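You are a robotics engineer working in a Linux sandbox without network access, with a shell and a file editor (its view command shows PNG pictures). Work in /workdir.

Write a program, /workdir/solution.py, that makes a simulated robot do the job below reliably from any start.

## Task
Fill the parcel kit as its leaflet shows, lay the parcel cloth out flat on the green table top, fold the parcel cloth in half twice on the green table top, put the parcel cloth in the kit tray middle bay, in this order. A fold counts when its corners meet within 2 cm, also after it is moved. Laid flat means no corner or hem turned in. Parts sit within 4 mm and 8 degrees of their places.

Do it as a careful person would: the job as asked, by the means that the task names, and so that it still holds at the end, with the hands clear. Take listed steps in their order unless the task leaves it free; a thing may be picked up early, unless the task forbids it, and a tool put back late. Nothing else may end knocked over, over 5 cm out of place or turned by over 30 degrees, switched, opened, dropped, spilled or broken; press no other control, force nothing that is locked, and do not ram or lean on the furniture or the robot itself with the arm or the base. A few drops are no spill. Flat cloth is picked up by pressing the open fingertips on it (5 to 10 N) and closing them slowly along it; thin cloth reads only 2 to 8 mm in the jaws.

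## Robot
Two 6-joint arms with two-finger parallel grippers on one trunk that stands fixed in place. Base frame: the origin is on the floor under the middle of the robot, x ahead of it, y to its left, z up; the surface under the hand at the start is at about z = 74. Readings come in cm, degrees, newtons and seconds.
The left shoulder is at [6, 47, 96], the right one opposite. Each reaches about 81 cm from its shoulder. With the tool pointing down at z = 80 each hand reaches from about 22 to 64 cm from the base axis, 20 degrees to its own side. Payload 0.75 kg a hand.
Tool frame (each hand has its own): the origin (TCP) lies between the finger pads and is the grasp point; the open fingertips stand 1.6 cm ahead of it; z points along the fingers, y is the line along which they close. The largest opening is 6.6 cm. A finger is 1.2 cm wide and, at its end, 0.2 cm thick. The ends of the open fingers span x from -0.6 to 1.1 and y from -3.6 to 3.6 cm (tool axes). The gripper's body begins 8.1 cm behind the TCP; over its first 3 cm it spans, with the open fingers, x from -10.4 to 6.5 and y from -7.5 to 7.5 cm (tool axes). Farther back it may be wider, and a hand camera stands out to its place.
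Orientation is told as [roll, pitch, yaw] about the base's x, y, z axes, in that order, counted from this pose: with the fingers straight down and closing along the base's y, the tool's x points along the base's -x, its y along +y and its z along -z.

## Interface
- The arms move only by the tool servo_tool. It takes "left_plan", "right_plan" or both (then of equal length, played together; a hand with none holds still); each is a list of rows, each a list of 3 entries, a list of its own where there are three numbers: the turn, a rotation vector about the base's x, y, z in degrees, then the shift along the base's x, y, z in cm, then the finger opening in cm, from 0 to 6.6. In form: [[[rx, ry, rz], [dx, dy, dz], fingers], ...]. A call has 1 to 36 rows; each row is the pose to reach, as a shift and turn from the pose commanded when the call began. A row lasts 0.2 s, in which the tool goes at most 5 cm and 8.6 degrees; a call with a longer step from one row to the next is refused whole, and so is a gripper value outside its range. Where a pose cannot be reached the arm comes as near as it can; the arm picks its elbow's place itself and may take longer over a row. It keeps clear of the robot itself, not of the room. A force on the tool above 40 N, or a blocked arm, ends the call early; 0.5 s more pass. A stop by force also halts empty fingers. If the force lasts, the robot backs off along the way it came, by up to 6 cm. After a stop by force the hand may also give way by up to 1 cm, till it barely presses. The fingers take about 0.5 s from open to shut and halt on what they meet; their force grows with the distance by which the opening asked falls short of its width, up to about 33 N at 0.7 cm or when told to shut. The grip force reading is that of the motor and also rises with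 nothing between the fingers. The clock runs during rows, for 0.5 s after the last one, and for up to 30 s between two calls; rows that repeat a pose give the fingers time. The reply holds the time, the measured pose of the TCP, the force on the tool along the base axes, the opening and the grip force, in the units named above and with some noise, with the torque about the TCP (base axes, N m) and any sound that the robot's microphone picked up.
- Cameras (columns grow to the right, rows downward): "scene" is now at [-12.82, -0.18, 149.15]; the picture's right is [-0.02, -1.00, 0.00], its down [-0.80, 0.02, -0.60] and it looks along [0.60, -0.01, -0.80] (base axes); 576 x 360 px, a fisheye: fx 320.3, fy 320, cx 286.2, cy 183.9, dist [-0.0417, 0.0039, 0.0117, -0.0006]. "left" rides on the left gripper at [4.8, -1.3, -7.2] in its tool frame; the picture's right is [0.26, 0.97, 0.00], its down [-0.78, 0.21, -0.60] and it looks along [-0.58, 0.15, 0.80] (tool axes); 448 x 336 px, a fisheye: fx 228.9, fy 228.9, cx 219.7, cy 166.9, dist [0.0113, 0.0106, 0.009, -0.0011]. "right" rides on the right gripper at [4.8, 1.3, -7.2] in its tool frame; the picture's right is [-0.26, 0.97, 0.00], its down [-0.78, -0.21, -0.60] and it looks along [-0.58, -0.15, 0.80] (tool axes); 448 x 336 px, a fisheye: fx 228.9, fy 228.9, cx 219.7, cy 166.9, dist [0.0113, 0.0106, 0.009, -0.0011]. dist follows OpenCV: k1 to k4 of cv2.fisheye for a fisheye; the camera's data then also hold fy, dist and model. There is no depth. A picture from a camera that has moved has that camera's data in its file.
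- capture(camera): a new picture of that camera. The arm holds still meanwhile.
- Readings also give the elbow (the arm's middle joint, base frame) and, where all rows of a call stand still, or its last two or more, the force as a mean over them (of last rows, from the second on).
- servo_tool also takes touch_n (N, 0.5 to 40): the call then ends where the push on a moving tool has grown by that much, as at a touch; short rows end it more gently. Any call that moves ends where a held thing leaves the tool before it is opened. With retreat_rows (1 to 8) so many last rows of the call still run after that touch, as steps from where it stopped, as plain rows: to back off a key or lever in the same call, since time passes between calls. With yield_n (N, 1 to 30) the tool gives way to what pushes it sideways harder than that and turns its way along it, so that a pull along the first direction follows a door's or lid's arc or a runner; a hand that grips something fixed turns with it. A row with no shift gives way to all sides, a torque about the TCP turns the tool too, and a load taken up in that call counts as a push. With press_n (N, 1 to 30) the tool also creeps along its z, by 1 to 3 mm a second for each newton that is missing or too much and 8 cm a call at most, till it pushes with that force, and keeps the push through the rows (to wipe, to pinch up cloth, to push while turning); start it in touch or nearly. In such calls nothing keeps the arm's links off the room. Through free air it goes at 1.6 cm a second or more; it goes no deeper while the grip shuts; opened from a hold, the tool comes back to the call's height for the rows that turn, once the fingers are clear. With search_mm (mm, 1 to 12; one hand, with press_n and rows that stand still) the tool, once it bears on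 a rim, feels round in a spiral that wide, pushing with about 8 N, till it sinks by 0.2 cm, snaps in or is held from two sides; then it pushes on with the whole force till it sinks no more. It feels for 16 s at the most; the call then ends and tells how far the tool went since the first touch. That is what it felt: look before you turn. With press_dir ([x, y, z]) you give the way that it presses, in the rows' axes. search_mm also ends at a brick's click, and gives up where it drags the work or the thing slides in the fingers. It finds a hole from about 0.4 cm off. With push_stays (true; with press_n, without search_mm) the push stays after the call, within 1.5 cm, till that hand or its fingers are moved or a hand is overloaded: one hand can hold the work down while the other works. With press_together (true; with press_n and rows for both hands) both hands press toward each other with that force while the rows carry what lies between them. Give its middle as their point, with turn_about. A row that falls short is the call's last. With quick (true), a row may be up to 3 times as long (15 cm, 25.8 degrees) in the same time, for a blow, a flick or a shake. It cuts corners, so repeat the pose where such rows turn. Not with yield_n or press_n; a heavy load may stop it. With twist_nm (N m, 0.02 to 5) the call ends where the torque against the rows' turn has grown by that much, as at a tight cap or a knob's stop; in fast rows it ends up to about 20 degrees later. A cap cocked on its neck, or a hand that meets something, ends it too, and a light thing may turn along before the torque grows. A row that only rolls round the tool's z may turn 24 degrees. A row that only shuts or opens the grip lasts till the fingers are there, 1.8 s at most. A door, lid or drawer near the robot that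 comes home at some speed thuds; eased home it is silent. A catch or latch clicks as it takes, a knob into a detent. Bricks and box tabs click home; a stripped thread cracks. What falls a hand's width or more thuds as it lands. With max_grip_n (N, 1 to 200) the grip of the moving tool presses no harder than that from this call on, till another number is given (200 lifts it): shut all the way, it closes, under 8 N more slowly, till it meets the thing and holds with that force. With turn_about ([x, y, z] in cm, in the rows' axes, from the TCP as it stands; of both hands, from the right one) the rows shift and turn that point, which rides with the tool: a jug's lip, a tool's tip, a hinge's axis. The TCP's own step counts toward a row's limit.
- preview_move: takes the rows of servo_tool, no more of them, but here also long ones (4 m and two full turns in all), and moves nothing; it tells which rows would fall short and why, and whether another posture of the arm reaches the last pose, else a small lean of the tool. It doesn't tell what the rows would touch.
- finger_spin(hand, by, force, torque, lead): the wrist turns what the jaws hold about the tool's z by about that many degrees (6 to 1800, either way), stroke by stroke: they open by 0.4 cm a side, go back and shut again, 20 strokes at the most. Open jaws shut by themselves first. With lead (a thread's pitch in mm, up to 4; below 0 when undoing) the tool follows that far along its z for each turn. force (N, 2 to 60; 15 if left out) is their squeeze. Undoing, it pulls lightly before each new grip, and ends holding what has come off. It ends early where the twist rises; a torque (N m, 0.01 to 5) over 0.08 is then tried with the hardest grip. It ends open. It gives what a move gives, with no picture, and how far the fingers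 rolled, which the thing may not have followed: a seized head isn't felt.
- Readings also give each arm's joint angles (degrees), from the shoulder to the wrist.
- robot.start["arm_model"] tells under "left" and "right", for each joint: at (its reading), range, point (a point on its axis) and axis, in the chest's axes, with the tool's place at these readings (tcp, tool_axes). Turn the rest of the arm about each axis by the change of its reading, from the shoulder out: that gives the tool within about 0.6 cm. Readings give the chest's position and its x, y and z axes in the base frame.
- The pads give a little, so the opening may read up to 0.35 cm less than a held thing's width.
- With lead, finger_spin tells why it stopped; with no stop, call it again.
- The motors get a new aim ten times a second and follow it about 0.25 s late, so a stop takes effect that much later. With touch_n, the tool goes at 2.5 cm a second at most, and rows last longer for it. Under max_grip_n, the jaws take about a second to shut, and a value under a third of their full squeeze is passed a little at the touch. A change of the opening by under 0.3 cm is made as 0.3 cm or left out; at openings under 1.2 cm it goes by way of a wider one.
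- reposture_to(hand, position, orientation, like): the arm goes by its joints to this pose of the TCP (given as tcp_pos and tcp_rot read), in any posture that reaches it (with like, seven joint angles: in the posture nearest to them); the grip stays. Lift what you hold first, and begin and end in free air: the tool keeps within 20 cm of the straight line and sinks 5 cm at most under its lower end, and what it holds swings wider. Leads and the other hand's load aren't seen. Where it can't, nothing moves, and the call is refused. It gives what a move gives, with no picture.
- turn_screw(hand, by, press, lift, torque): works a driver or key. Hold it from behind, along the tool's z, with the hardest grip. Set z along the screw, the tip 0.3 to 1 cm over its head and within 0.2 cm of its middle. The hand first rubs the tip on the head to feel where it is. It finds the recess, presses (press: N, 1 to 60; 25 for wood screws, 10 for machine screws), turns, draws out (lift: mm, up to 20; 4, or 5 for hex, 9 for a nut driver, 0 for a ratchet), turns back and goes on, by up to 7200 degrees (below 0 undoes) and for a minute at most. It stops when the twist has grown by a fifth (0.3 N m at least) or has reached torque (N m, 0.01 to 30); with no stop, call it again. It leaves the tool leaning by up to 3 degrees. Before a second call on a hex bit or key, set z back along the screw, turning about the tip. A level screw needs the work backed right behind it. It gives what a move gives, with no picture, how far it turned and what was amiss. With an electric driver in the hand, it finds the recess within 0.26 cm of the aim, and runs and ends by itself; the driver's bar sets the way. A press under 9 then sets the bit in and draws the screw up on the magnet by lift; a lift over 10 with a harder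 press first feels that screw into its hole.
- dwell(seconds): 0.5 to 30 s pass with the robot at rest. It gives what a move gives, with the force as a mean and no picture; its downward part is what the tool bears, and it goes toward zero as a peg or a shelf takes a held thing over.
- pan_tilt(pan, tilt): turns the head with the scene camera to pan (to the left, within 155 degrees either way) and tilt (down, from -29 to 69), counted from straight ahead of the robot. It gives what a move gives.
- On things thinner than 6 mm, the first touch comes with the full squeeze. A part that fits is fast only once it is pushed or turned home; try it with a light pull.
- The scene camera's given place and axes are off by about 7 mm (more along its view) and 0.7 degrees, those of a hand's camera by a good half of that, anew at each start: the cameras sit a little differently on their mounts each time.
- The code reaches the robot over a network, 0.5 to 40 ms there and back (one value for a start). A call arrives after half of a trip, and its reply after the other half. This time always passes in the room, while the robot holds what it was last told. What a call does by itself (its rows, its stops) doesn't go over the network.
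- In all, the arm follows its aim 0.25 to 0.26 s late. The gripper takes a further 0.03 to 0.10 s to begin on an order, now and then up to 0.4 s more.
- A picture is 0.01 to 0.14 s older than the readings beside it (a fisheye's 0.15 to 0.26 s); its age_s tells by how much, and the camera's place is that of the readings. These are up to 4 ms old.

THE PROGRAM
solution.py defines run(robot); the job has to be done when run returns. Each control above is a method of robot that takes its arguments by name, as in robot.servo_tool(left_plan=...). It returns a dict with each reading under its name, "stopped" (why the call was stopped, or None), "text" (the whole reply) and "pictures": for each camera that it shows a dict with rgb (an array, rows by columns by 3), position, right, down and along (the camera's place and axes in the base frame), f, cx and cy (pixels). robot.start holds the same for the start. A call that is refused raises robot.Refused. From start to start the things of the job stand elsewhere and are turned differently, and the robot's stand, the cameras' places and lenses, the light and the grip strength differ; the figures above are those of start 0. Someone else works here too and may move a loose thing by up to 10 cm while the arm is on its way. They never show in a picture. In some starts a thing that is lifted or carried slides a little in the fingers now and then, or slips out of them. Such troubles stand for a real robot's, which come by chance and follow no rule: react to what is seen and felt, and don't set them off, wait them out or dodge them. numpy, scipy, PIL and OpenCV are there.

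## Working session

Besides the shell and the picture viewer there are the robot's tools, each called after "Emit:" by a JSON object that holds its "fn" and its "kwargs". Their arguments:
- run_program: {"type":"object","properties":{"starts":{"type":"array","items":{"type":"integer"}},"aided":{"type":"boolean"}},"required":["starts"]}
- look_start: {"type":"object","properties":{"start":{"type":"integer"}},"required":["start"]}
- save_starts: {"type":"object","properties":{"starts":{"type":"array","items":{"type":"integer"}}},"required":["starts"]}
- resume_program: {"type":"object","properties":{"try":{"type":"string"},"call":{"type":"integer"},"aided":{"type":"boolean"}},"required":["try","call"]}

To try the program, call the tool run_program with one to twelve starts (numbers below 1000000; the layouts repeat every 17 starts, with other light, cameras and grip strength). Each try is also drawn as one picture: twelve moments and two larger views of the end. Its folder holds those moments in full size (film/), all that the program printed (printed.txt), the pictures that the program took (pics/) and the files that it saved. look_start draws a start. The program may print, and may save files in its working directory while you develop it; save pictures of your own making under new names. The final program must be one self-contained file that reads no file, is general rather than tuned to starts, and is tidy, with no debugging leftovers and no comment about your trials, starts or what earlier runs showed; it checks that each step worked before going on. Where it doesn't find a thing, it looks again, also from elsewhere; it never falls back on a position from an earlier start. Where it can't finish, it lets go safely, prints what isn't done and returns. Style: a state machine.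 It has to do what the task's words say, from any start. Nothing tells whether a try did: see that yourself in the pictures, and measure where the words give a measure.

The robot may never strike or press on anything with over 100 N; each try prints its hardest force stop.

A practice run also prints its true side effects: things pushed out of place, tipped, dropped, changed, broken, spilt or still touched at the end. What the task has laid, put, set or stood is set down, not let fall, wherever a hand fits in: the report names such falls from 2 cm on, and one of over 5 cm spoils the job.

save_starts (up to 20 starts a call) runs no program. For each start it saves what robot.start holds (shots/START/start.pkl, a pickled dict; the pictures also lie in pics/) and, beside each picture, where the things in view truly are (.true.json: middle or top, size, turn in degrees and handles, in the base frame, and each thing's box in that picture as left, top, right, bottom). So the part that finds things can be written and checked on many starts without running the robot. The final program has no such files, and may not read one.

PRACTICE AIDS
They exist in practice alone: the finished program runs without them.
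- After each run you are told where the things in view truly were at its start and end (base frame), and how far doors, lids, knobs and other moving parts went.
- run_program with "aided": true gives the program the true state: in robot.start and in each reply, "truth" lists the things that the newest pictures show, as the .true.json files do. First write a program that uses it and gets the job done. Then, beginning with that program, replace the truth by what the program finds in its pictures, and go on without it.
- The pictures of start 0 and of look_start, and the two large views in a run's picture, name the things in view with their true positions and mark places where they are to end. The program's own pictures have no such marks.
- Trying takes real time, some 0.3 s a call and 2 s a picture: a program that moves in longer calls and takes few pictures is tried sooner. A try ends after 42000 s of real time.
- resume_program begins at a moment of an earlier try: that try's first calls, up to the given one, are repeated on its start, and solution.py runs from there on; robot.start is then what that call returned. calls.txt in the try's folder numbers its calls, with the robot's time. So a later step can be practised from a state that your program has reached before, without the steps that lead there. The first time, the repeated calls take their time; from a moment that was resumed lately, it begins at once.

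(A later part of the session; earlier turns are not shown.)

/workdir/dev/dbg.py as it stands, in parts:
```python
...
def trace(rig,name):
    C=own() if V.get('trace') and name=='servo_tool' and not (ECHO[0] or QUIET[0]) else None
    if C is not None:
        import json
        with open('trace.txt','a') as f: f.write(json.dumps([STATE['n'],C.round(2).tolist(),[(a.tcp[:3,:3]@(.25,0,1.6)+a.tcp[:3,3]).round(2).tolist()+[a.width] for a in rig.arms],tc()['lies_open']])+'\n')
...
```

```bash
cd /workdir; grep -vE "pressed|stroked|CHECKPOINT| gone " runs/024_start92/log.txt | sed -e 's/ mean \[/ m[/' | cut -c1-250 | head -60; ls runs/024_start92/dbg | tr '\n' ' '
```

```text
[149 379] resumed (0.06 /workdir/runs/022_start92/keep/ck0149.pkl)
[149 379] XP VARIANT {'state': 'pull', 'set': {'remedies': ['draw out', 'spread', 'pull']}, 'then': ['inspect', 'pull', 'inspect'], 'stop': ['finish'], 'cap': 40}
[149 379] pull way 1 1.60 0 (((51.00 26.25) (50.84 29.20)) ((23.00 -8.75) (23.90 -10.60))) 2.15 ((P(51.23 26.15 75.60|x 156.8|z 0.000 0.000 -1.000) P(23.61 -8.96 75.50|x -114.2|z -0.393 0.105 -0.914)) (P(51.07 29.10 75.60|x 156.8|z 0.000 0.000 -1.000
[155 392] dragged (([-0.1  -0.19  0.28] [ 8.5 -4.9 -1.6] 0.00) ([0.11 0.05 0.12] [ 3.3  7.5 -2.3] 24.00))
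[156 393] dragged (([-0.18 -0.24  0.29] [ 7.2 -4.9  0. ] 0.00) ([0.   0.12 0.13] [ 3.2  6.4 -0.9] 24.00))
[157 394] dragged (([-0.12 -0.37  0.3 ] [ 5.6 -3.5 -0.9] 0.00) ([0.01 0.01 0.15] [ 4.2  6.9 -1.3] 24.00))
[158 397] TRUE pulled ((22.74 29.67 74.40) (52.15 30.74 74.10) (51.99 -10.86 74.10) (22.58 -11.33 74.10)) open 0.98 top 74.70 d01 29.4 d32 29.4 d03 41.0 d12 41.6 max 51.4
[158 397] did pull min 1.57
[162 403] TRUE look ((22.74 29.67 74.40) (52.15 30.74 74.10) (51.99 -10.86 74.10) (22.58 -11.33 74.10)) open 0.98 top 74.70 d01 29.4 d32 29.4 d03 41.0 d12 41.6 max 51.4
[162 403] shape [29.07 41.48 29.02 41.08] area 1.00 depths -0.87 0.34 chamfers [ 0.2   0.18  0.28 -0.12] sure 1.00
[162 403] XP verdict 0 None | worst 0.6 ((0.10 0.40) (-0.30 -0.50) (0.10 0.10) (-0.30 -0.20)) z (0.40 0.10 0.10 0.10) open 0.98 (draw out spread pull)
[162 403] did inspect min 1.89
[162 403] pull way 0 1.60 0 (((24.20 27.65) (23.90 29.20)) ((50.60 -8.95) (50.84 -10.60))) 1.80 ((P(24.40 27.87 75.63|x 133.7|z -0.201 -0.054 -0.978) P(51.26 -8.66 75.75|x -140.8|z 0.054 0.201 -0.978)) (P(24.09 29.41 75.63|x 133.7|z -0.201 -0.054 -0.
[169 417] dragged (([ 0.03 -0.09  0.17] [ 3.1 -3.   0.7] 12.00) ([-0.18  0.4  -0.28] [ 8.5  8.4 -0.8] 12.00))
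[170 418] dragged (([ 0.1  -0.15  0.16] [ 2.6 -4.2  1. ] 12.00) ([-0.13  0.26 -0.29] [ 8.1  8.9 -0.7] 12.00))
[171 419] dragged (([ 0.2  -0.21  0.18] [ 2.4 -5.   0.9] 12.00) ([-0.17  0.33 -0.28] [ 9.5  8.9 -0.1] 12.00))
[172 422] TRUE pulled ((23.35 30.56 74.50) (52.64 29.53 74.10) (51.97 -12.16 74.10) (22.39 -10.73 74.10)) open 0.98 top 74.90 d01 29.3 d32 29.6 d03 41.3 d12 41.7 max 51.4
[172 422] did pull min 3.50
[176 427] TRUE look ((23.35 30.56 74.50) (52.64 29.53 74.10) (51.97 -12.16 74.10) (22.39 -10.73 74.10)) open 0.98 top 74.90 d01 29.3 d32 29.6 d03 41.3 d12 41.7 max 51.4
[176 427] shape [29.43 41.57 29.24 41.23] area 1.01 depths -0.22 0.39 chamfers [0.24 0.21 0.01 0.25] sure 1.00
[176 427] XP verdict 0 None | worst 0.8 ((-0.10 -0.10) (-0.00 0.10) (-0.50 -0.60) (0.10 0.00)) z (0.50 0.10 0.10 0.10) open 0.98 (draw out spread pull pull)
[176 427] did inspect min 3.79
[176 427] fold way ((37.60 -11.70) (37.80 29.70)) [29.5 13.5] 1.68
[179 431] TRUE before fold ((23.35 30.56 74.50) (52.64 29.53 74.10) (51.97 -12.16 74.10) (22.39 -10.73 74.10)) open 0.98 top 74.90 d01 29.3 d32 29.6 d03 41.3 d12 41.7 max 51.4
[184 442] lifted 0 ((left 4.50 0.22) (right 4.50 0.24))
[184 442] XP f-taken spread 48.9 (3d 48.9) rel ((-11.20 21.50 0.60) (13.10 20.20 0.10) (12.00 -21.60 0.10) (-14.00 -20.10 0.10)) m[37.74  9.65]
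[186 448] XP f-hanging spread 42.3 (3d 42.4) rel ((0.30 21.10 6.60) (1.00 20.40 4.60) (-0.60 -21.20 4.20) (-0.80 -20.40 4.10)) m[20.8  14.56]
[187 451] XP f-grazed spread 42.5 (3d 42.5) rel ((-0.60 21.60 0.40) (3.10 19.30 0.10) (-1.00 -20.90 0.10) (-1.50 -20.00 0.20)) m[27.47 14.14]
[188 454] XP f-landed spread 42.4 (3d 42.4) rel ((1.00 21.20 0.70) (0.30 20.50 0.10) (-0.40 -21.20 0.10) (-0.90 -20.40 0.30)) m[29.87 14.41]
[190 459] XP f-released spread 42.1 (3d 42.1) rel ((0.90 21.00 0.90) (0.30 20.40 0.10) (-0.30 -21.10 0.10) (-0.90 -20.40 0.30)) m[29.72 14.36]
[190 459] did fold min 8.38
[194 462] TRUE look ((30.60 35.38 74.90) (30.00 34.79 74.10) (29.43 -6.71 74.10) (28.84 -6.00 74.30)) open 0.50 top 75.60 d01 1.2 d32 0.9 d03 41.4 d12 41.5 max 42.1
[194 462] shape [14.85 42.06 14.81 42.42] area 1.02 depths 0.00 0.49 chamfers [0.77 0.76 0.72 0.85] sure 1.00
[194 462] XP verdict 1 None
[194 462] XP looked spread 42.1 (3d 42.1) rel ((0.90 21.00 0.90) (0.30 20.40 0.10) (-0.30 -21.10 0.10) (-0.90 -20.40 0.30)) m[29.72 14.36]
[194 462] did inspect min 8.62
[194 462] fold over way ((29.00 -7.00) (43.80 -7.00)) 5.00 4.94 (P(30.79 -3.01 75.98|x 178.4|z 0.470 0.011 -0.883) P(42.56 -2.88 75.65|x 179.0|z 0.000 0.021 -1.000))
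[198 470] offset [29.   -7.04] [0.23 0.14] 45 0.51
[198 470] offset [43.85 -6.97] [ 0.33 -0.17] 42 0.20
[198 470] XP before spread 42.1 (3d 42.1) rel ((0.90 21.00 0.90) (0.30 20.40 0.10) (-0.30 -21.10 0.10) (-0.90 -20.40 0.30)) m[29.72 14.36]
[199 472] learn: outlier right [ 0.06  0.18 -0.56  0.2   0.6   0.07]
[204 482] lifted 0 ((left 4.70 0.84) (right 4.70 0.94))
[214 501] lifted 1 ((left 5.10 0.36))
[215 501] XP taken spread 37.1 (3d 37.3) rel ((0.30 18.70 0.80) (-0.30 18.10 0.10) (0.50 -18.30 1.70) (-0.40 -18.40 4.40)) m[30.01 16.01] tool ((l 2 (0.70 0.00 0.10)) (l 3 (0.20 -0.00 -2.70))) (0.36 0.94)
[217 507] offset [29.26  8.62] [ 0.56 -0.96] 44 0.82
[217 507] XP aim spread 5.9 (3d 9.2) rel ((-0.50 3.00 0.80) (-1.00 2.40 0.10) (1.10 -2.80 5.00) (0.40 -2.60 7.80)) m[29.06  4.84] corner [28.3   8.08] tool ((l 0 (3.70 6.10 2.80)) (l 1 (4.40 5.50 3.30)) (l 2 (0.60 0.00 0.20)) (l 3 (0.20 -0.10 -2.70))
[221 514] XP folded spread 1.8 (3d 2.4) rel ((-0.10 0.40 0.30) (-0.60 -0.30 0.10) (0.60 -1.00 2.00) (0.20 0.80 1.30)) m[28.62  7.37]
[222 516] wipe 12.95 (P(41.88 1.54 76.31|x 178.6|z 0.208 0.031 -0.978)) [0.88]
[228 532] XP wiped spread 1.4 (3d 2.2) rel ((-0.10 0.30 0.30) (-0.60 -0.40 0.10) (0.50 -0.60 2.00) (0.20 0.70 1.30)) m[28.69  7.5 ]
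[228 532] wipe 1.90 (P(30.53 1.74 76.19|x 178.9|z 0.070 0.034 -0.997)) [2.39]
[233 545] XP wiped spread 1.4 (3d 1.8) rel ((-0.10 0.00 0.20) (-0.60 -0.60 0.10) (0.40 -0.00 1.50) (0.20 0.60 0.90)) m[28.57  7.6 ]
[233 545] did fold over min 18.75
[238 556] TRUE look ((28.49 7.60 74.20) (27.99 7.01 74.10) (28.99 7.59 75.50) (28.80 8.20 74.90)) open 0.27 top 75.80 d01 0.8 d32 0.9 d03 1.0 d12 1.8 max 1.8
[238 556] shape [15.24 21.09 16.02 21.57] area 1.09 depths -0.32 0.26 chamfers [0.8  0.47 0.17 1.21] sure 1.00
[238 556] XP verdict 2 None
[238 556] XP looked spread 1.4 (3d 1.8) rel ((-0.10 0.00 0.20) (-0.60 -0.60 0.10) (0.40 -0.00 1.50) (0.20 0.60 0.90)) m[28.57  7.6 ]
[238 556] did inspect min 19.16
[239 556] slab kit tray 114 0.41 P(33.95 -38.38 76.71|x -0.6|z 0.003 -0.005 1.000)
[239 556] packet 3.44 -36.04 -93.39
[239 556] did stow min 19.21
0151_v-left.jpg 0152_v-right.jpg 0160_v-left.jpg 0161_v-right.jpg 0162_top.jpg 0162_v-scene.jpg 0164_v-left.jpg 0165_v-right.jpg 0174_v-left.jpg 0175_v-right.jpg 0176_top.jpg 0176_v-scene.jpg 0178_v-left.jpg 0179_v-right.jpg 0192_v-left.jpg 0193_v-right.jpg 0194_top.jpg 0194_v-scene.jpg 0197_v-left.jpg 0198_v-right.jpg 0215_taken-left.jpg 0217_v-left.jpg 0221_folded-left.jpg 0235_v-left.jpg 0237_v-right.jpg 0238_top.jpg 0238_v-scene.jpg 0241_v-right.jpg 0253_v-right.jpg 0254_v-scene.jpg 0256_v-right.jpg 0257_top.jpg 0257_v-scene.jpg 0260_v-right.jpg 0267_s-taken-right.jpg 0269_s-raised-scene.jpg 0271_s-half-scene.jpg 0273_s-landed-right.jpg 0277_check-right.jpg 
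```

```bash
cd /workdir; cat dev/m.py; python3 dev/m.py 024_start92 3 0.6 0215_taken 0221_folded 0235_v-left 0267_s-taken 0273_s-landed 0277_check; grep -E "^\[2[4-7][0-9] " runs/024_start92/log.txt | grep -vE "pressed|stroked|CHECKPOINT| gone |dragged|XP" | cut -c1-220
```

```text
# usage: m.py run cols scale pattern...   montage of dbg pictures
import sys,glob; sys.path.insert(0,'/workdir/dev')
from cam import *
run,cols,scale=sys.argv[1],int(sys.argv[2]),float(sys.argv[3])
fs=[f for p in sys.argv[4:] for f in sorted(glob.glob(f'/workdir/runs/{run}/{p}' if '/' in p else f'/workdir/runs/{run}/dbg/*{p}*'))]
mont([np.array(Image.open(f).convert('RGB')) for f in fs],cols,'/workdir/pics/a.png',scale,[f.split('/')[-3][-8:]+' '+f.split('/')[-1] for f in fs]);print(len(fs))
6
[251 583] did slide min 23.27
[257 590] TRUE look ((70.48 -29.57 74.20) (69.88 -29.07 74.10) (70.47 -29.97 75.50) (71.08 -29.88 75.00)) open 0.27 top 75.80 d01 0.8 d32 0.8 d03 1.0 d12 1.8 max 1.8
[257 590] shape [20.76 15.88 21.13 15.25] area 1.07 depths -0.38 0.23 chamfers [ 0.38 -0.06  1.32  0.71] sure 1.00
[257 590] did inspect min 23.64
[258 590] slab kit tray 149 0.51 P(33.82 -38.33 76.78|x -0.2|z -0.002 -0.004 1.000)
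[258 590] packet 16.53 -1.38 -2.66
[258 590] stow way [ 50.27 -37.22] 0.40 (P(55.10 -37.43 75.73|x 92.7|z 0.024 -0.069 -0.997) P(27.44 -38.41 77.40|x 90.1|z 0.000 0.000 -1.000))
[266 604] lifted 0 ((right 5.50 0.67))
[275 617] did stow min 28.10
[277 620] check 165 165 41 194
[277 620] did check min 28.24
[277 620] TRUE end ((44.75 -31.78 75.00) (44.76 -31.48 74.50) (43.15 -32.07 76.20) (44.55 -32.38 75.60)) open 0.26 top 76.90 d01 0.6 d32 1.6 d03 0.9 d12 2.4 max 2.4
```

View /workdir/pics/a.png

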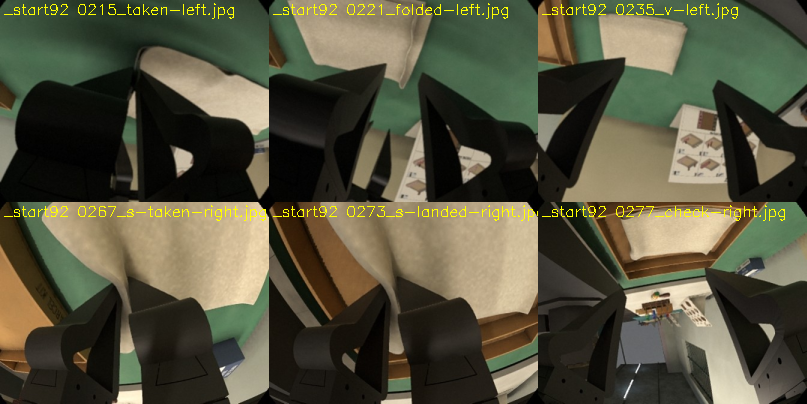

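```bash
cd /workdir; python3 - <<'EOF'
from PIL import Image
import numpy as np,glob
d='runs/024_start92/dbg/'
ims=[Image.open(d+f) for f in ('0221_folded-left.jpg','0235_v-left.jpg','0237_v-right.jpg','0253_v-right.jpg','0256_v-right.jpg','0277_check-right.jpg')]
ims=[i.crop((20,0,420,200)).resize((800,400),Image.LANCZOS) for i in ims]
Image.fromarray(np.vstack([np.hstack([np.array(i) for i in ims[k:k+2]]) for k in (0,2,4)])).save('pics/a.png')
EOF
```

```text
(no output)
```

View /workdir/pics/a.png

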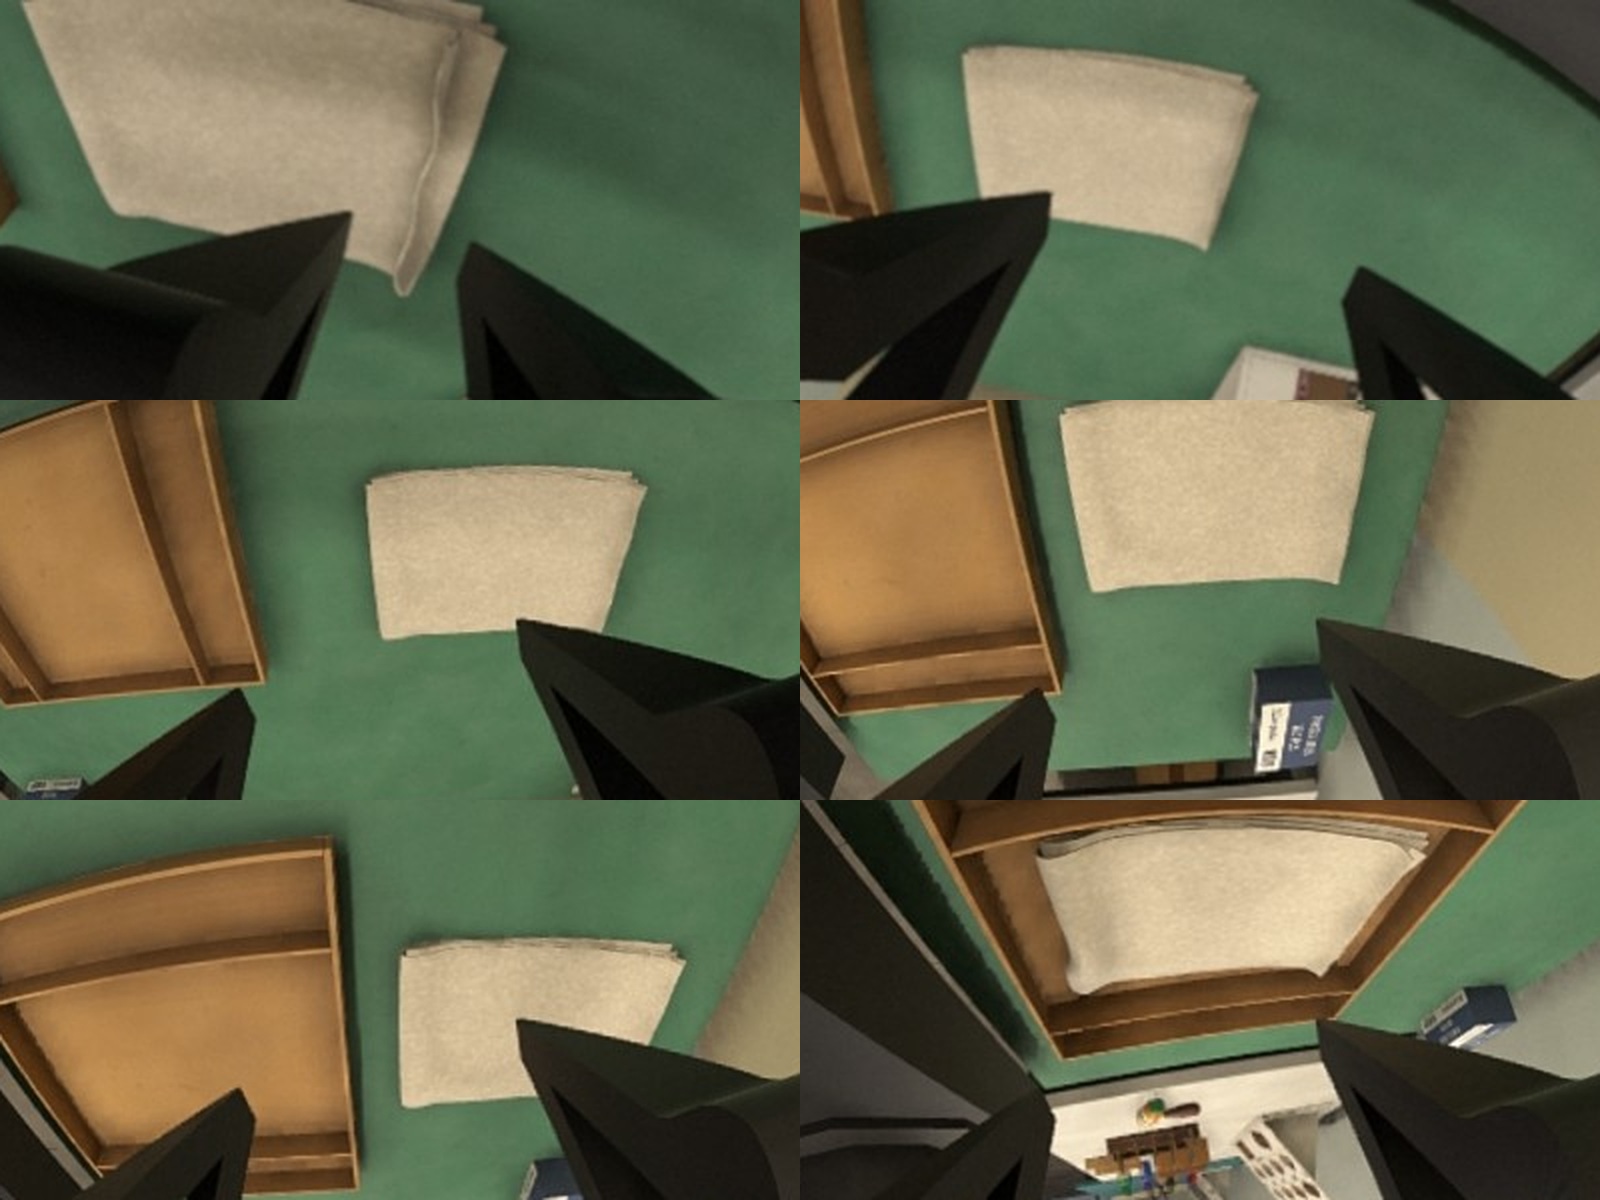

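```bash
cd /workdir; python3 - <<'EOF'
import json,numpy as np
np.set_printoptions(precision=2,suppress=True,linewidth=200)
for l in open('runs/024_start92/trace.txt'):
    n,C,A,o=json.loads(l)
    if n>=264 or 215<=n<=233:
        C=np.array(C)[[1,0,3,2]]; k=0 if n>260 else 1
        print(n,'along',C[:,k],'side',C[:,1-k],'z',C[:,2]-74,'pad',np.array(A[1 if n>260 else 0]))
EOF
python3 dev/m.py 024_start92 2 1.3 0269_s-raised 0271_s-half 0273_s-landed 0277_check
```

```text
216 along [7.2  7.8  2.29 2.08] side [28.09 28.6  29.43 30.13] z [0.1 0.8 7.8 5. ] pad [30.65  2.08 79.4   0.36]
218 along [7.   7.5  4.7  4.49] side [28.19 28.59 28.86 29.56] z [0.1 1.1 3.9 1.2] pad [30.02  4.46 75.58  0.38]
219 along [7.11 7.7  6.79 5.19] side [27.99 28.49 29.08 29.27] z [0.1 0.6 2.9 2.1] pad [30.    5.68 75.5   2.45]
220 along [7.11 7.8  8.2  6.39] side [27.99 28.5  28.8  29.18] z [0.1 0.3 1.3 2. ] pad [30.1   6.57 84.54  2.45]
222 along [7.11 7.8  8.2  6.39] side [27.99 28.5  28.8  29.18] z [0.1 0.3 1.3 2. ] pad [30.1   6.53 84.59  2.45]
223 along [7.11 7.8  8.2  6.39] side [27.99 28.5  28.8  29.18] z [0.1 0.3 1.3 2. ] pad [41.97  1.47 78.31  0.91]
224 along [7.11 7.8  8.2  6.39] side [27.99 28.5  28.8  29.18] z [0.1 0.3 1.3 2. ] pad [41.91  1.61 74.91  0.91]
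225 along [7.21 7.8  8.3  6.39] side [27.89 28.4  28.7  28.98] z [0.1 0.3 1.3 2. ] pad [41.81  1.76 74.47  0.91]
226 along [7.21 7.8  8.3  6.49] side [27.99 28.5  28.8  29.08] z [0.1 0.3 1.3 2. ] pad [41.96  1.62 74.43  0.91]
227 along [7.1  7.8  8.2  7.29] side [28.19 28.6  28.9  29.19] z [0.1 0.3 1.2 1.8] pad [41.94  4.13 74.55  6.55]
228 along [7.1  7.8  8.2  6.89] side [28.09 28.6  28.9  29.19] z [0.1 0.3 1.3 2. ] pad [41.91  4.09 81.93  6.55]
229 along [7.1  7.8  8.2  6.89] side [28.09 28.6  28.9  29.19] z [0.1 0.3 1.3 2. ] pad [30.4   1.96 77.79  0.86]
230 along [7.1  7.8  8.2  6.89] side [28.09 28.6  28.9  29.19] z [0.1 0.3 1.3 2. ] pad [30.27  1.83 74.73  0.86]
231 along [7.1  7.7  8.2  6.69] side [28.09 28.59 28.9  29.18] z [0.1 0.3 1.2 2. ] pad [30.26  1.78 74.43  0.86]
232 along [6.81 7.5  8.1  7.7 ] side [27.98 28.49 28.7  28.89] z [0.1 0.2 0.6 0.8] pad [30.27  4.47 74.57  6.6 ]
233 along [7.01 7.6  8.2  7.59] side [27.99 28.49 28.8  28.99] z [0.1 0.2 0.9 1.5] pad [30.18  4.43 81.94  6.6 ]
264 along [69.88 70.48 71.08 70.47] side [-29.07 -29.57 -29.88 -29.97] z [0.1 0.2 1.  1.5] pad [ 52.31 -37.44  73.7    5.47]
265 along [69.78 70.38 70.87 70.27] side [-29.07 -29.67 -29.98 -30.07] z [0.1 0.2 0.9 1.5] pad [ 54.9  -37.19  73.78   0.79]
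266 along [69.98 70.58 71.07 70.47] side [-29.17 -29.77 -30.08 -30.17] z [0.1 0.2 1.  1.5] pad [ 54.75 -37.3   75.76   0.67]
268 along [58.87 59.57 60.06 59.36] side [-29.94 -30.45 -30.76 -30.85] z [0.1 0.2 1.  1.6] pad [ 46.78 -38.16  81.45   0.67]
270 along [48.36 48.96 49.05 47.45] side [-31.13 -31.33 -32.03 -31.71] z [1.2 2.5 3.5 5. ] pad [ 33.95 -38.11  79.61   0.67]
272 along [44.76 44.65 44.55 43.15] side [-31.48 -31.78 -32.38 -32.07] z [0.5 1.  1.6 2.3] pad [ 27.41 -38.31  75.62   0.7 ]
274 along [44.76 44.75 44.55 43.15] side [-31.48 -31.78 -32.38 -32.07] z [0.5 1.  1.6 2.2] pad [ 26.44 -38.27  76.07   3.  ]
275 along [44.76 44.75 44.55 43.15] side [-31.48 -31.78 -32.38 -32.07] z [0.5 1.  1.6 2.2] pad [ 26.27 -38.38  85.54   3.  ]
276 along [44.76 44.75 44.55 43.15] side [-31.48 -31.78 -32.38 -32.07] z [0.5 1.  1.6 2.2] pad [ 28.36 -25.6   88.28   6.6 ]
4
```

```bash
cd /workdir && cat dev/e11.py && echo ------- && cat dev/e12.py && echo ------ && cat src/z_job.py && wc -l src/*.py
```

```text
# ---- dev: quick clear, draw-out, fold and slide-and-tow experiments
import os, time, traceback, json
def bias(job):
    A, B = [], []
    for t in job.finder.parts:
        c = [np.array(u['centre']) for u in dbg.STATE.get('truth') or [] if u['name'] == t.shape.name]
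        if t.T is not None and c:
            c = min(c, key=lambda p: norm(p - t.middle))
            if norm(c - t.middle) < 2.5: A.append(c[:2]); B.append(t.middle[:2])
    if len(A) > 3:
        A, B = np.array(A), np.array(B); a, b = A - A.mean(0), B - B.mean(0)
        ang = np.degrees(np.arctan2((a[:, 0] * b[:, 1] - a[:, 1] * b[:, 0]).sum(), (a * b).sum()))
        R = turn(2, ang); dbg.BIAS[0] = pose(np.r_[B.mean(0), 0] - R @ np.r_[A.mean(0), 0], R); log('BIAS', len(A), ang, B.mean(0) - A.mean(0))
def clear(job):
    rig, f, kit = job.rig, job.finder, job.kit; L, R = rig.arms
    todo = [t for t in [f.black, f.pink] + f.parts if t.T is not None and t.middle[0] < 64 and abs(t.middle[1] - 8) < (44 if isinstance(t.shape, Block) else 36)]
    dump = {L: pose((25, 84, 92), tool(60)), R: pose((25, -92, 92), tool(-60))}
    for _ in range(14):
        jobs = {}
        for arm in (L, R):
            for t in sorted(todo, key=lambda t: norm(t.middle - arm.shoulder)):
                w = kit.picks(arm, t) if all(t is not o for o, _ in jobs.values()) else None
                if w and all(apart(arm.balls(w[0][1], OPEN), o.balls(T, OPEN)) > 6 for o, (_, T) in jobs.items()): jobs[arm] = (t, w[0][1]); break
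        if not jobs: break
        try:
            for a, (t, T) in jobs.items(): a.grip = wide(t.shape); todo.remove(t)
            rig.go_all({a: backed(T, 6) for a, (t, T) in jobs.items()})
            rig.glide({a: [T] for a, (t, T) in jobs.items()}, 2.5); rig.fingers({a: 0 for a in jobs})
            log('clear', [(t.shape.name, a.width) for a, (t, T) in jobs.items()])
            for a, (t, T) in jobs.items(): t.T = None
            rig.glide({a: [shifted(T, 17 * Z)] for a, (t, T) in jobs.items()}, 4)
            rig.go_all({a: dump[a] for a in jobs}); rig.fingers({a: OPEN for a in jobs})
        except Retry as e:
            log('RETRY', e); rig.fingers({a: OPEN for a in rig.arms}); [rig.rise(a) for a in rig.arms]
    for slot in kit.slots: slot.thing = True
    return 'inspect'

def ticket():
    "a number that no other start of this run has drawn"
    d = '/workdir/dev/tickets/' + os.path.basename(os.getcwd())[:3]; os.makedirs(d, exist_ok=True)
    for k in range(99):
        try: os.close(os.open(f'{d}/{k}', os.O_CREAT | os.O_EXCL)); return k
        except FileExistsError: pass

def true_flat():
    C, t = dbg.own(), dbg.tc()
    if C is None: return None
    d = lambda i, j: norm(C[i] - C[j])
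    return min(d(0, 3), d(1, 2)) > 39.3 and min(d(0, 1), d(2, 3)) > 27.4 and t['lies_open'] > 0.93
def inspect(job):
    c = job.cloth
    if not hasattr(c, 'ticket'):
        k = c.ticket = ticket(); c.kind = 'AB'[k % 2]
        c.V = {'opening': (5.5, 4.6)[k // 2 % 2], 'span': (33, 35.5)[k // 4 % 2], 'trace': 1} | ({'fold y': (5, 3), 'hold': -5} if c.kind == 'B' else {})
        log('XP VARIANT', c.kind, c.V)
    dbg.V.update(c.V)
    if c.kind == 'B': dbg.V['fold y'] = max(5, c.wall + 24) + np.array([0, -1.5])
    n = c.inspect()
    if c.folds == 0:
        flat = true_flat(); log('XP verdict', n, 'true flat', flat)
        rough = not c.outline.fault(c.SIZES[0], 2.2, 3.5, False)
        if n == 'fold' and flat is False and c.rounds < 4: n = 'spread'
        if n == 'spread' and (flat or rough and c.rounds >= 4): n = 'fold'
    return n
def fold_over(job):
    return job.cloth.fold_again() if job.cloth.kind == 'B' else job.cloth.fold_over()
def survey(job):
    job.survey(); bias(job); return 'clear'
CAP = 85
def run(robot):
    global T0
    if (again := dbg.resumed(robot, globals())): job, state = again
    else: job, state = Job(robot), 'wake'
    T0 = time.time(); dbg.V.update({'quick': 1, 'keep': 1, 'go on': 1})
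    def wrap_state(name, f):
        def g(job):
            if time.time() - T0 > 60 * CAP and name not in ('finish', 'check', 'stow') or name == 'spread' and time.time() - T0 > 60 * (CAP - 25):
                log('TIME UP'); dbg.status('end'); return 'done'
            try:
                n = f(job); log('did', name, 'min', (time.time() - T0) / 60)
                return n
            except Retry:
                if name == 'check': log('XP failed', traceback.format_exc()[-200:]); return 'finish'
                raise
            except Exception as e:
                log('EXCEPTION', traceback.format_exc()); raise Retry('EXCEPTION ' + repr(e)[:80])
        return g
    Job.STATES = {k: wrap_state(k, f) for k, f in (Job.STATES | {'clear': clear, 'survey': survey, 'inspect': inspect, 'fold over': fold_over}).items()}
    Job.PATIENCE = {'kit': 14, 'cloth': 30}; job.run(state); log('REAL MIN', (time.time() - T0) / 60, 'cpu', time.process_time())
-------
# ---- dev: experiments from a checkpoint; variants are popped from dev/queue.json
import os, time, traceback, json
def run(robot):
    T0 = time.time()
    job, state = dbg.resumed(robot, globals())
    q = json.load(open('/workdir/dev/queue.json')); V = q.pop(0); json.dump(q, open('/workdir/dev/queue.json', 'w'))
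    dbg.V.update({'quick': 1, 'keep': 1, 'go on': 1, 'trace': 1} | V); log('XP VARIANT', V)
    c = job.cloth
    for k, v in Cloth(job.rig, job.finder).__dict__.items(): c.__dict__.setdefault(k, v)
    for k, v in V.get('set', {}).items(): setattr(c, k, v)
    states = dict(Job.STATES)
    if os.path.exists('/workdir/dev/extra.py'): exec(open('/workdir/dev/extra.py').read(), globals()); states |= EXTRA
    state, todo = V.get('state', state), list(V.get('then', []))
    try:
        while state not in V.get('stop', ['stow']) + ['done', 'spread'] and time.time() - T0 < 60 * V.get('cap', 45):
            dbg.mark(job, state, globals()); n = states[state](job); log('did', state, 'min', (time.time() - T0) / 60)
            state = todo.pop(0) if todo else n
            if state in ('pull', 'untuck') and state != n: c.remedies.append(state)
    except Exception as e:
        log('EXCEPTION', traceback.format_exc()); print(traceback.format_exc()[-600:])
    dbg.mark(job, state, globals()); dbg.status('end')
    for l in open('log.txt'):
        if ' XP ' in l or 'lifted' in l or 'pulled' in l: print(l.split(' mean ')[0][:190].rstrip())
------
# ---------------------------------------------------------------- the job

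class Job:
    """The state machine. Each state gives the name of the next one."""

    PATIENCE = {"kit": 20, "cloth": 46}

    def __init__(self, robot):
        self.rig = Rig(robot)
        self.finder = Finder(self.rig)
        self.kit = Kit(self.rig, self.finder)
        self.cloth = Cloth(self.rig, self.finder)
        self.calibrated = False
        self.views = []

    @property
    def carrier(self):
        return next((arm for arm in self.rig.arms[::-1] if arm.load), None)

    @property
    def progress(self):
        return sum(slot.thing is not None for slot in self.kit.slots) + self.cloth.stage

    def wake(self):
        rig = self.rig
        rig.call("pan_tilt", pan=-3, tilt=52)
        rig.must({arm: arm.line(arm.tcp, pose(pos(arm.tcp) * (0, 1, 0) + (28, 0, 106), DOWN)) for arm in rig.arms})
        rig.park(*rig.arms)
        return "calibrate"

    def calibrate(self):
        self.finder.overview()
        snap('scene', self.finder.scene)  # DBG
        self.views = self.finder.calibrate()
        self.calibrated = True
        return "survey"

    def survey(self):
        self.finder.look_around(self.views)
        for t in self.finder.parts: log(t.shape.name, t.T, dbg.truth(t) if t.T is not None else '')  # DBG
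        self.views = []
        return "take"

    def take(self):
        return self.kit.take() if self.kit.slot else "inspect"

    def pass_on(self):
        self.kit.pass_block()
        return "seat"

    def set_down(self):
        self.kit.set_down(self.carrier)
        return "take"

    def seat(self):
        self.kit.seat()
        return "take"

    def inspect(self):
        return self.cloth.inspect()

    def draw_out(self):
        return self.cloth.draw_out()

    def spread(self):
        return self.cloth.spread()

    def pull(self):
        return self.cloth.pull()

    def untuck(self):
        return self.cloth.untuck()

    def fetch(self):
        return self.cloth.fetch()

    def fold(self):
        return self.cloth.fold()

    def fold_over(self):
        return self.cloth.fold_over()

    def slide(self):
        return self.cloth.slide()

    def stow(self):
        return self.cloth.stow()

    def check(self):
        return self.cloth.check()

    def regain(self):
        """Lays down whatever of the cloth the hands still hold."""
        self.cloth.put_down()
        return "inspect"

    def recover(self):
        """Frees the hands, looks at everything anew, and goes back to the step that is due."""
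        rig, finder, kit = self.rig, self.finder, self.kit
        for arm in rig.arms[::-1]:
            if arm.load and not holds(arm, arm.load.shape):
                if rig.other(arm).load is None:
                    arm.load.T = arm.tcp @ arm.held
                    finder.lose(arm.load)
                arm.load = None
        if rig.left.load and rig.right.load:
            kit.let_go(rig.left, OPEN, 8)
        for arm in rig.arms:
            if not arm.load and arm.grip < 1:
                rig.fingers({arm: OPEN})
            rig.rise(arm)
        if not self.calibrated:
            rig.park(*rig.arms)
            return "calibrate"
        if not self.carrier:
            kit.check_slot()
        rig.park(*rig.arms)
        tray = finder.tray.T
        finder.refresh(finder.overview())
        snap('recover', finder.scene)  # DBG
        if not self.carrier:
            finder.look_around([finder.scene], (False, True), finder.trace)
            return "take"
        arm, thing = self.carrier, self.carrier.load
        moved = norm(pos(finder.tray.T) - pos(tray)) > 1
        crowded = kit.staging(arm, thing, arm.held, kit.free_spots(thing))[1] is None
        if thing.standing and thing.shape is kit.slot.shape and (moved or crowded):
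            return "seat" if arm is rig.right else "pass on" if isinstance(thing.shape, Block) else "set down"
        return "set down"

    def give_up(self):
        """Puts down what the hands hold, and tells what is left to do."""
        left = [f"the {slot.shape.name} is not in its place" for slot in self.kit.slots if not slot.thing]
        print("Not done:", "; ".join(left + list(Cloth.DUTIES[self.cloth.stage:])))
        for arm in self.rig.arms[::-1]:
            if arm.load:
                self.kit.abandon(arm)
        if not self.kit.slot:
            self.cloth.put_down()
        return "finish"

    def finish(self):
        for arm in self.rig.arms:
            self.rig.rise(arm)
        self.rig.park(*self.rig.arms)
        return "done"

    STATES = {"wake": wake, "calibrate": calibrate, "survey": survey, "take": take, "pass on": pass_on,
              "set down": set_down, "seat": seat, "recover": recover, "inspect": inspect, "draw out": draw_out,
              "pull": pull, "untuck": untuck, "spread": spread, "fetch": fetch, "fold": fold, "fold over": fold_over,
              "slide": slide, "stow": stow, "check": check, "regain": regain, "give up": give_up, "finish": finish}

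    def run(self, state="wake"):
        best, idle = self.progress, 0
        while state != "done":
            dbg.mark(self, state, globals())  # DBG
            try:
                state = self.STATES[state](self)
            except Retry as problem:
                print(f"{state}: {problem}")
                log('RETRY', problem)  # DBG
                state = {"give up": "finish", "finish": "done"}.get(state, "recover" if self.kit.slot else "regain")
            best, idle = max(best, self.progress), 0 if self.progress > best else idle + 1
            if idle >= self.PATIENCE["kit" if self.kit.slot else "cloth"] and state not in ("give up", "finish", "done"):
                state = "give up"


def run(robot):
    if (again := dbg.resumed(robot, globals())): return again[0].run(again[1])  # DBG
    Job(robot).run()
   327 src/a_base.py
   565 src/b_vision.py
    58 src/c_calib.py
   318 src/d_rig.py
   278 src/e_find.py
   160 src/e_outline.py
   558 src/f_kit.py
   318 src/g_cloth.py
   591 src/h_cloth.py
   170 src/z_job.py
  3343 total
```

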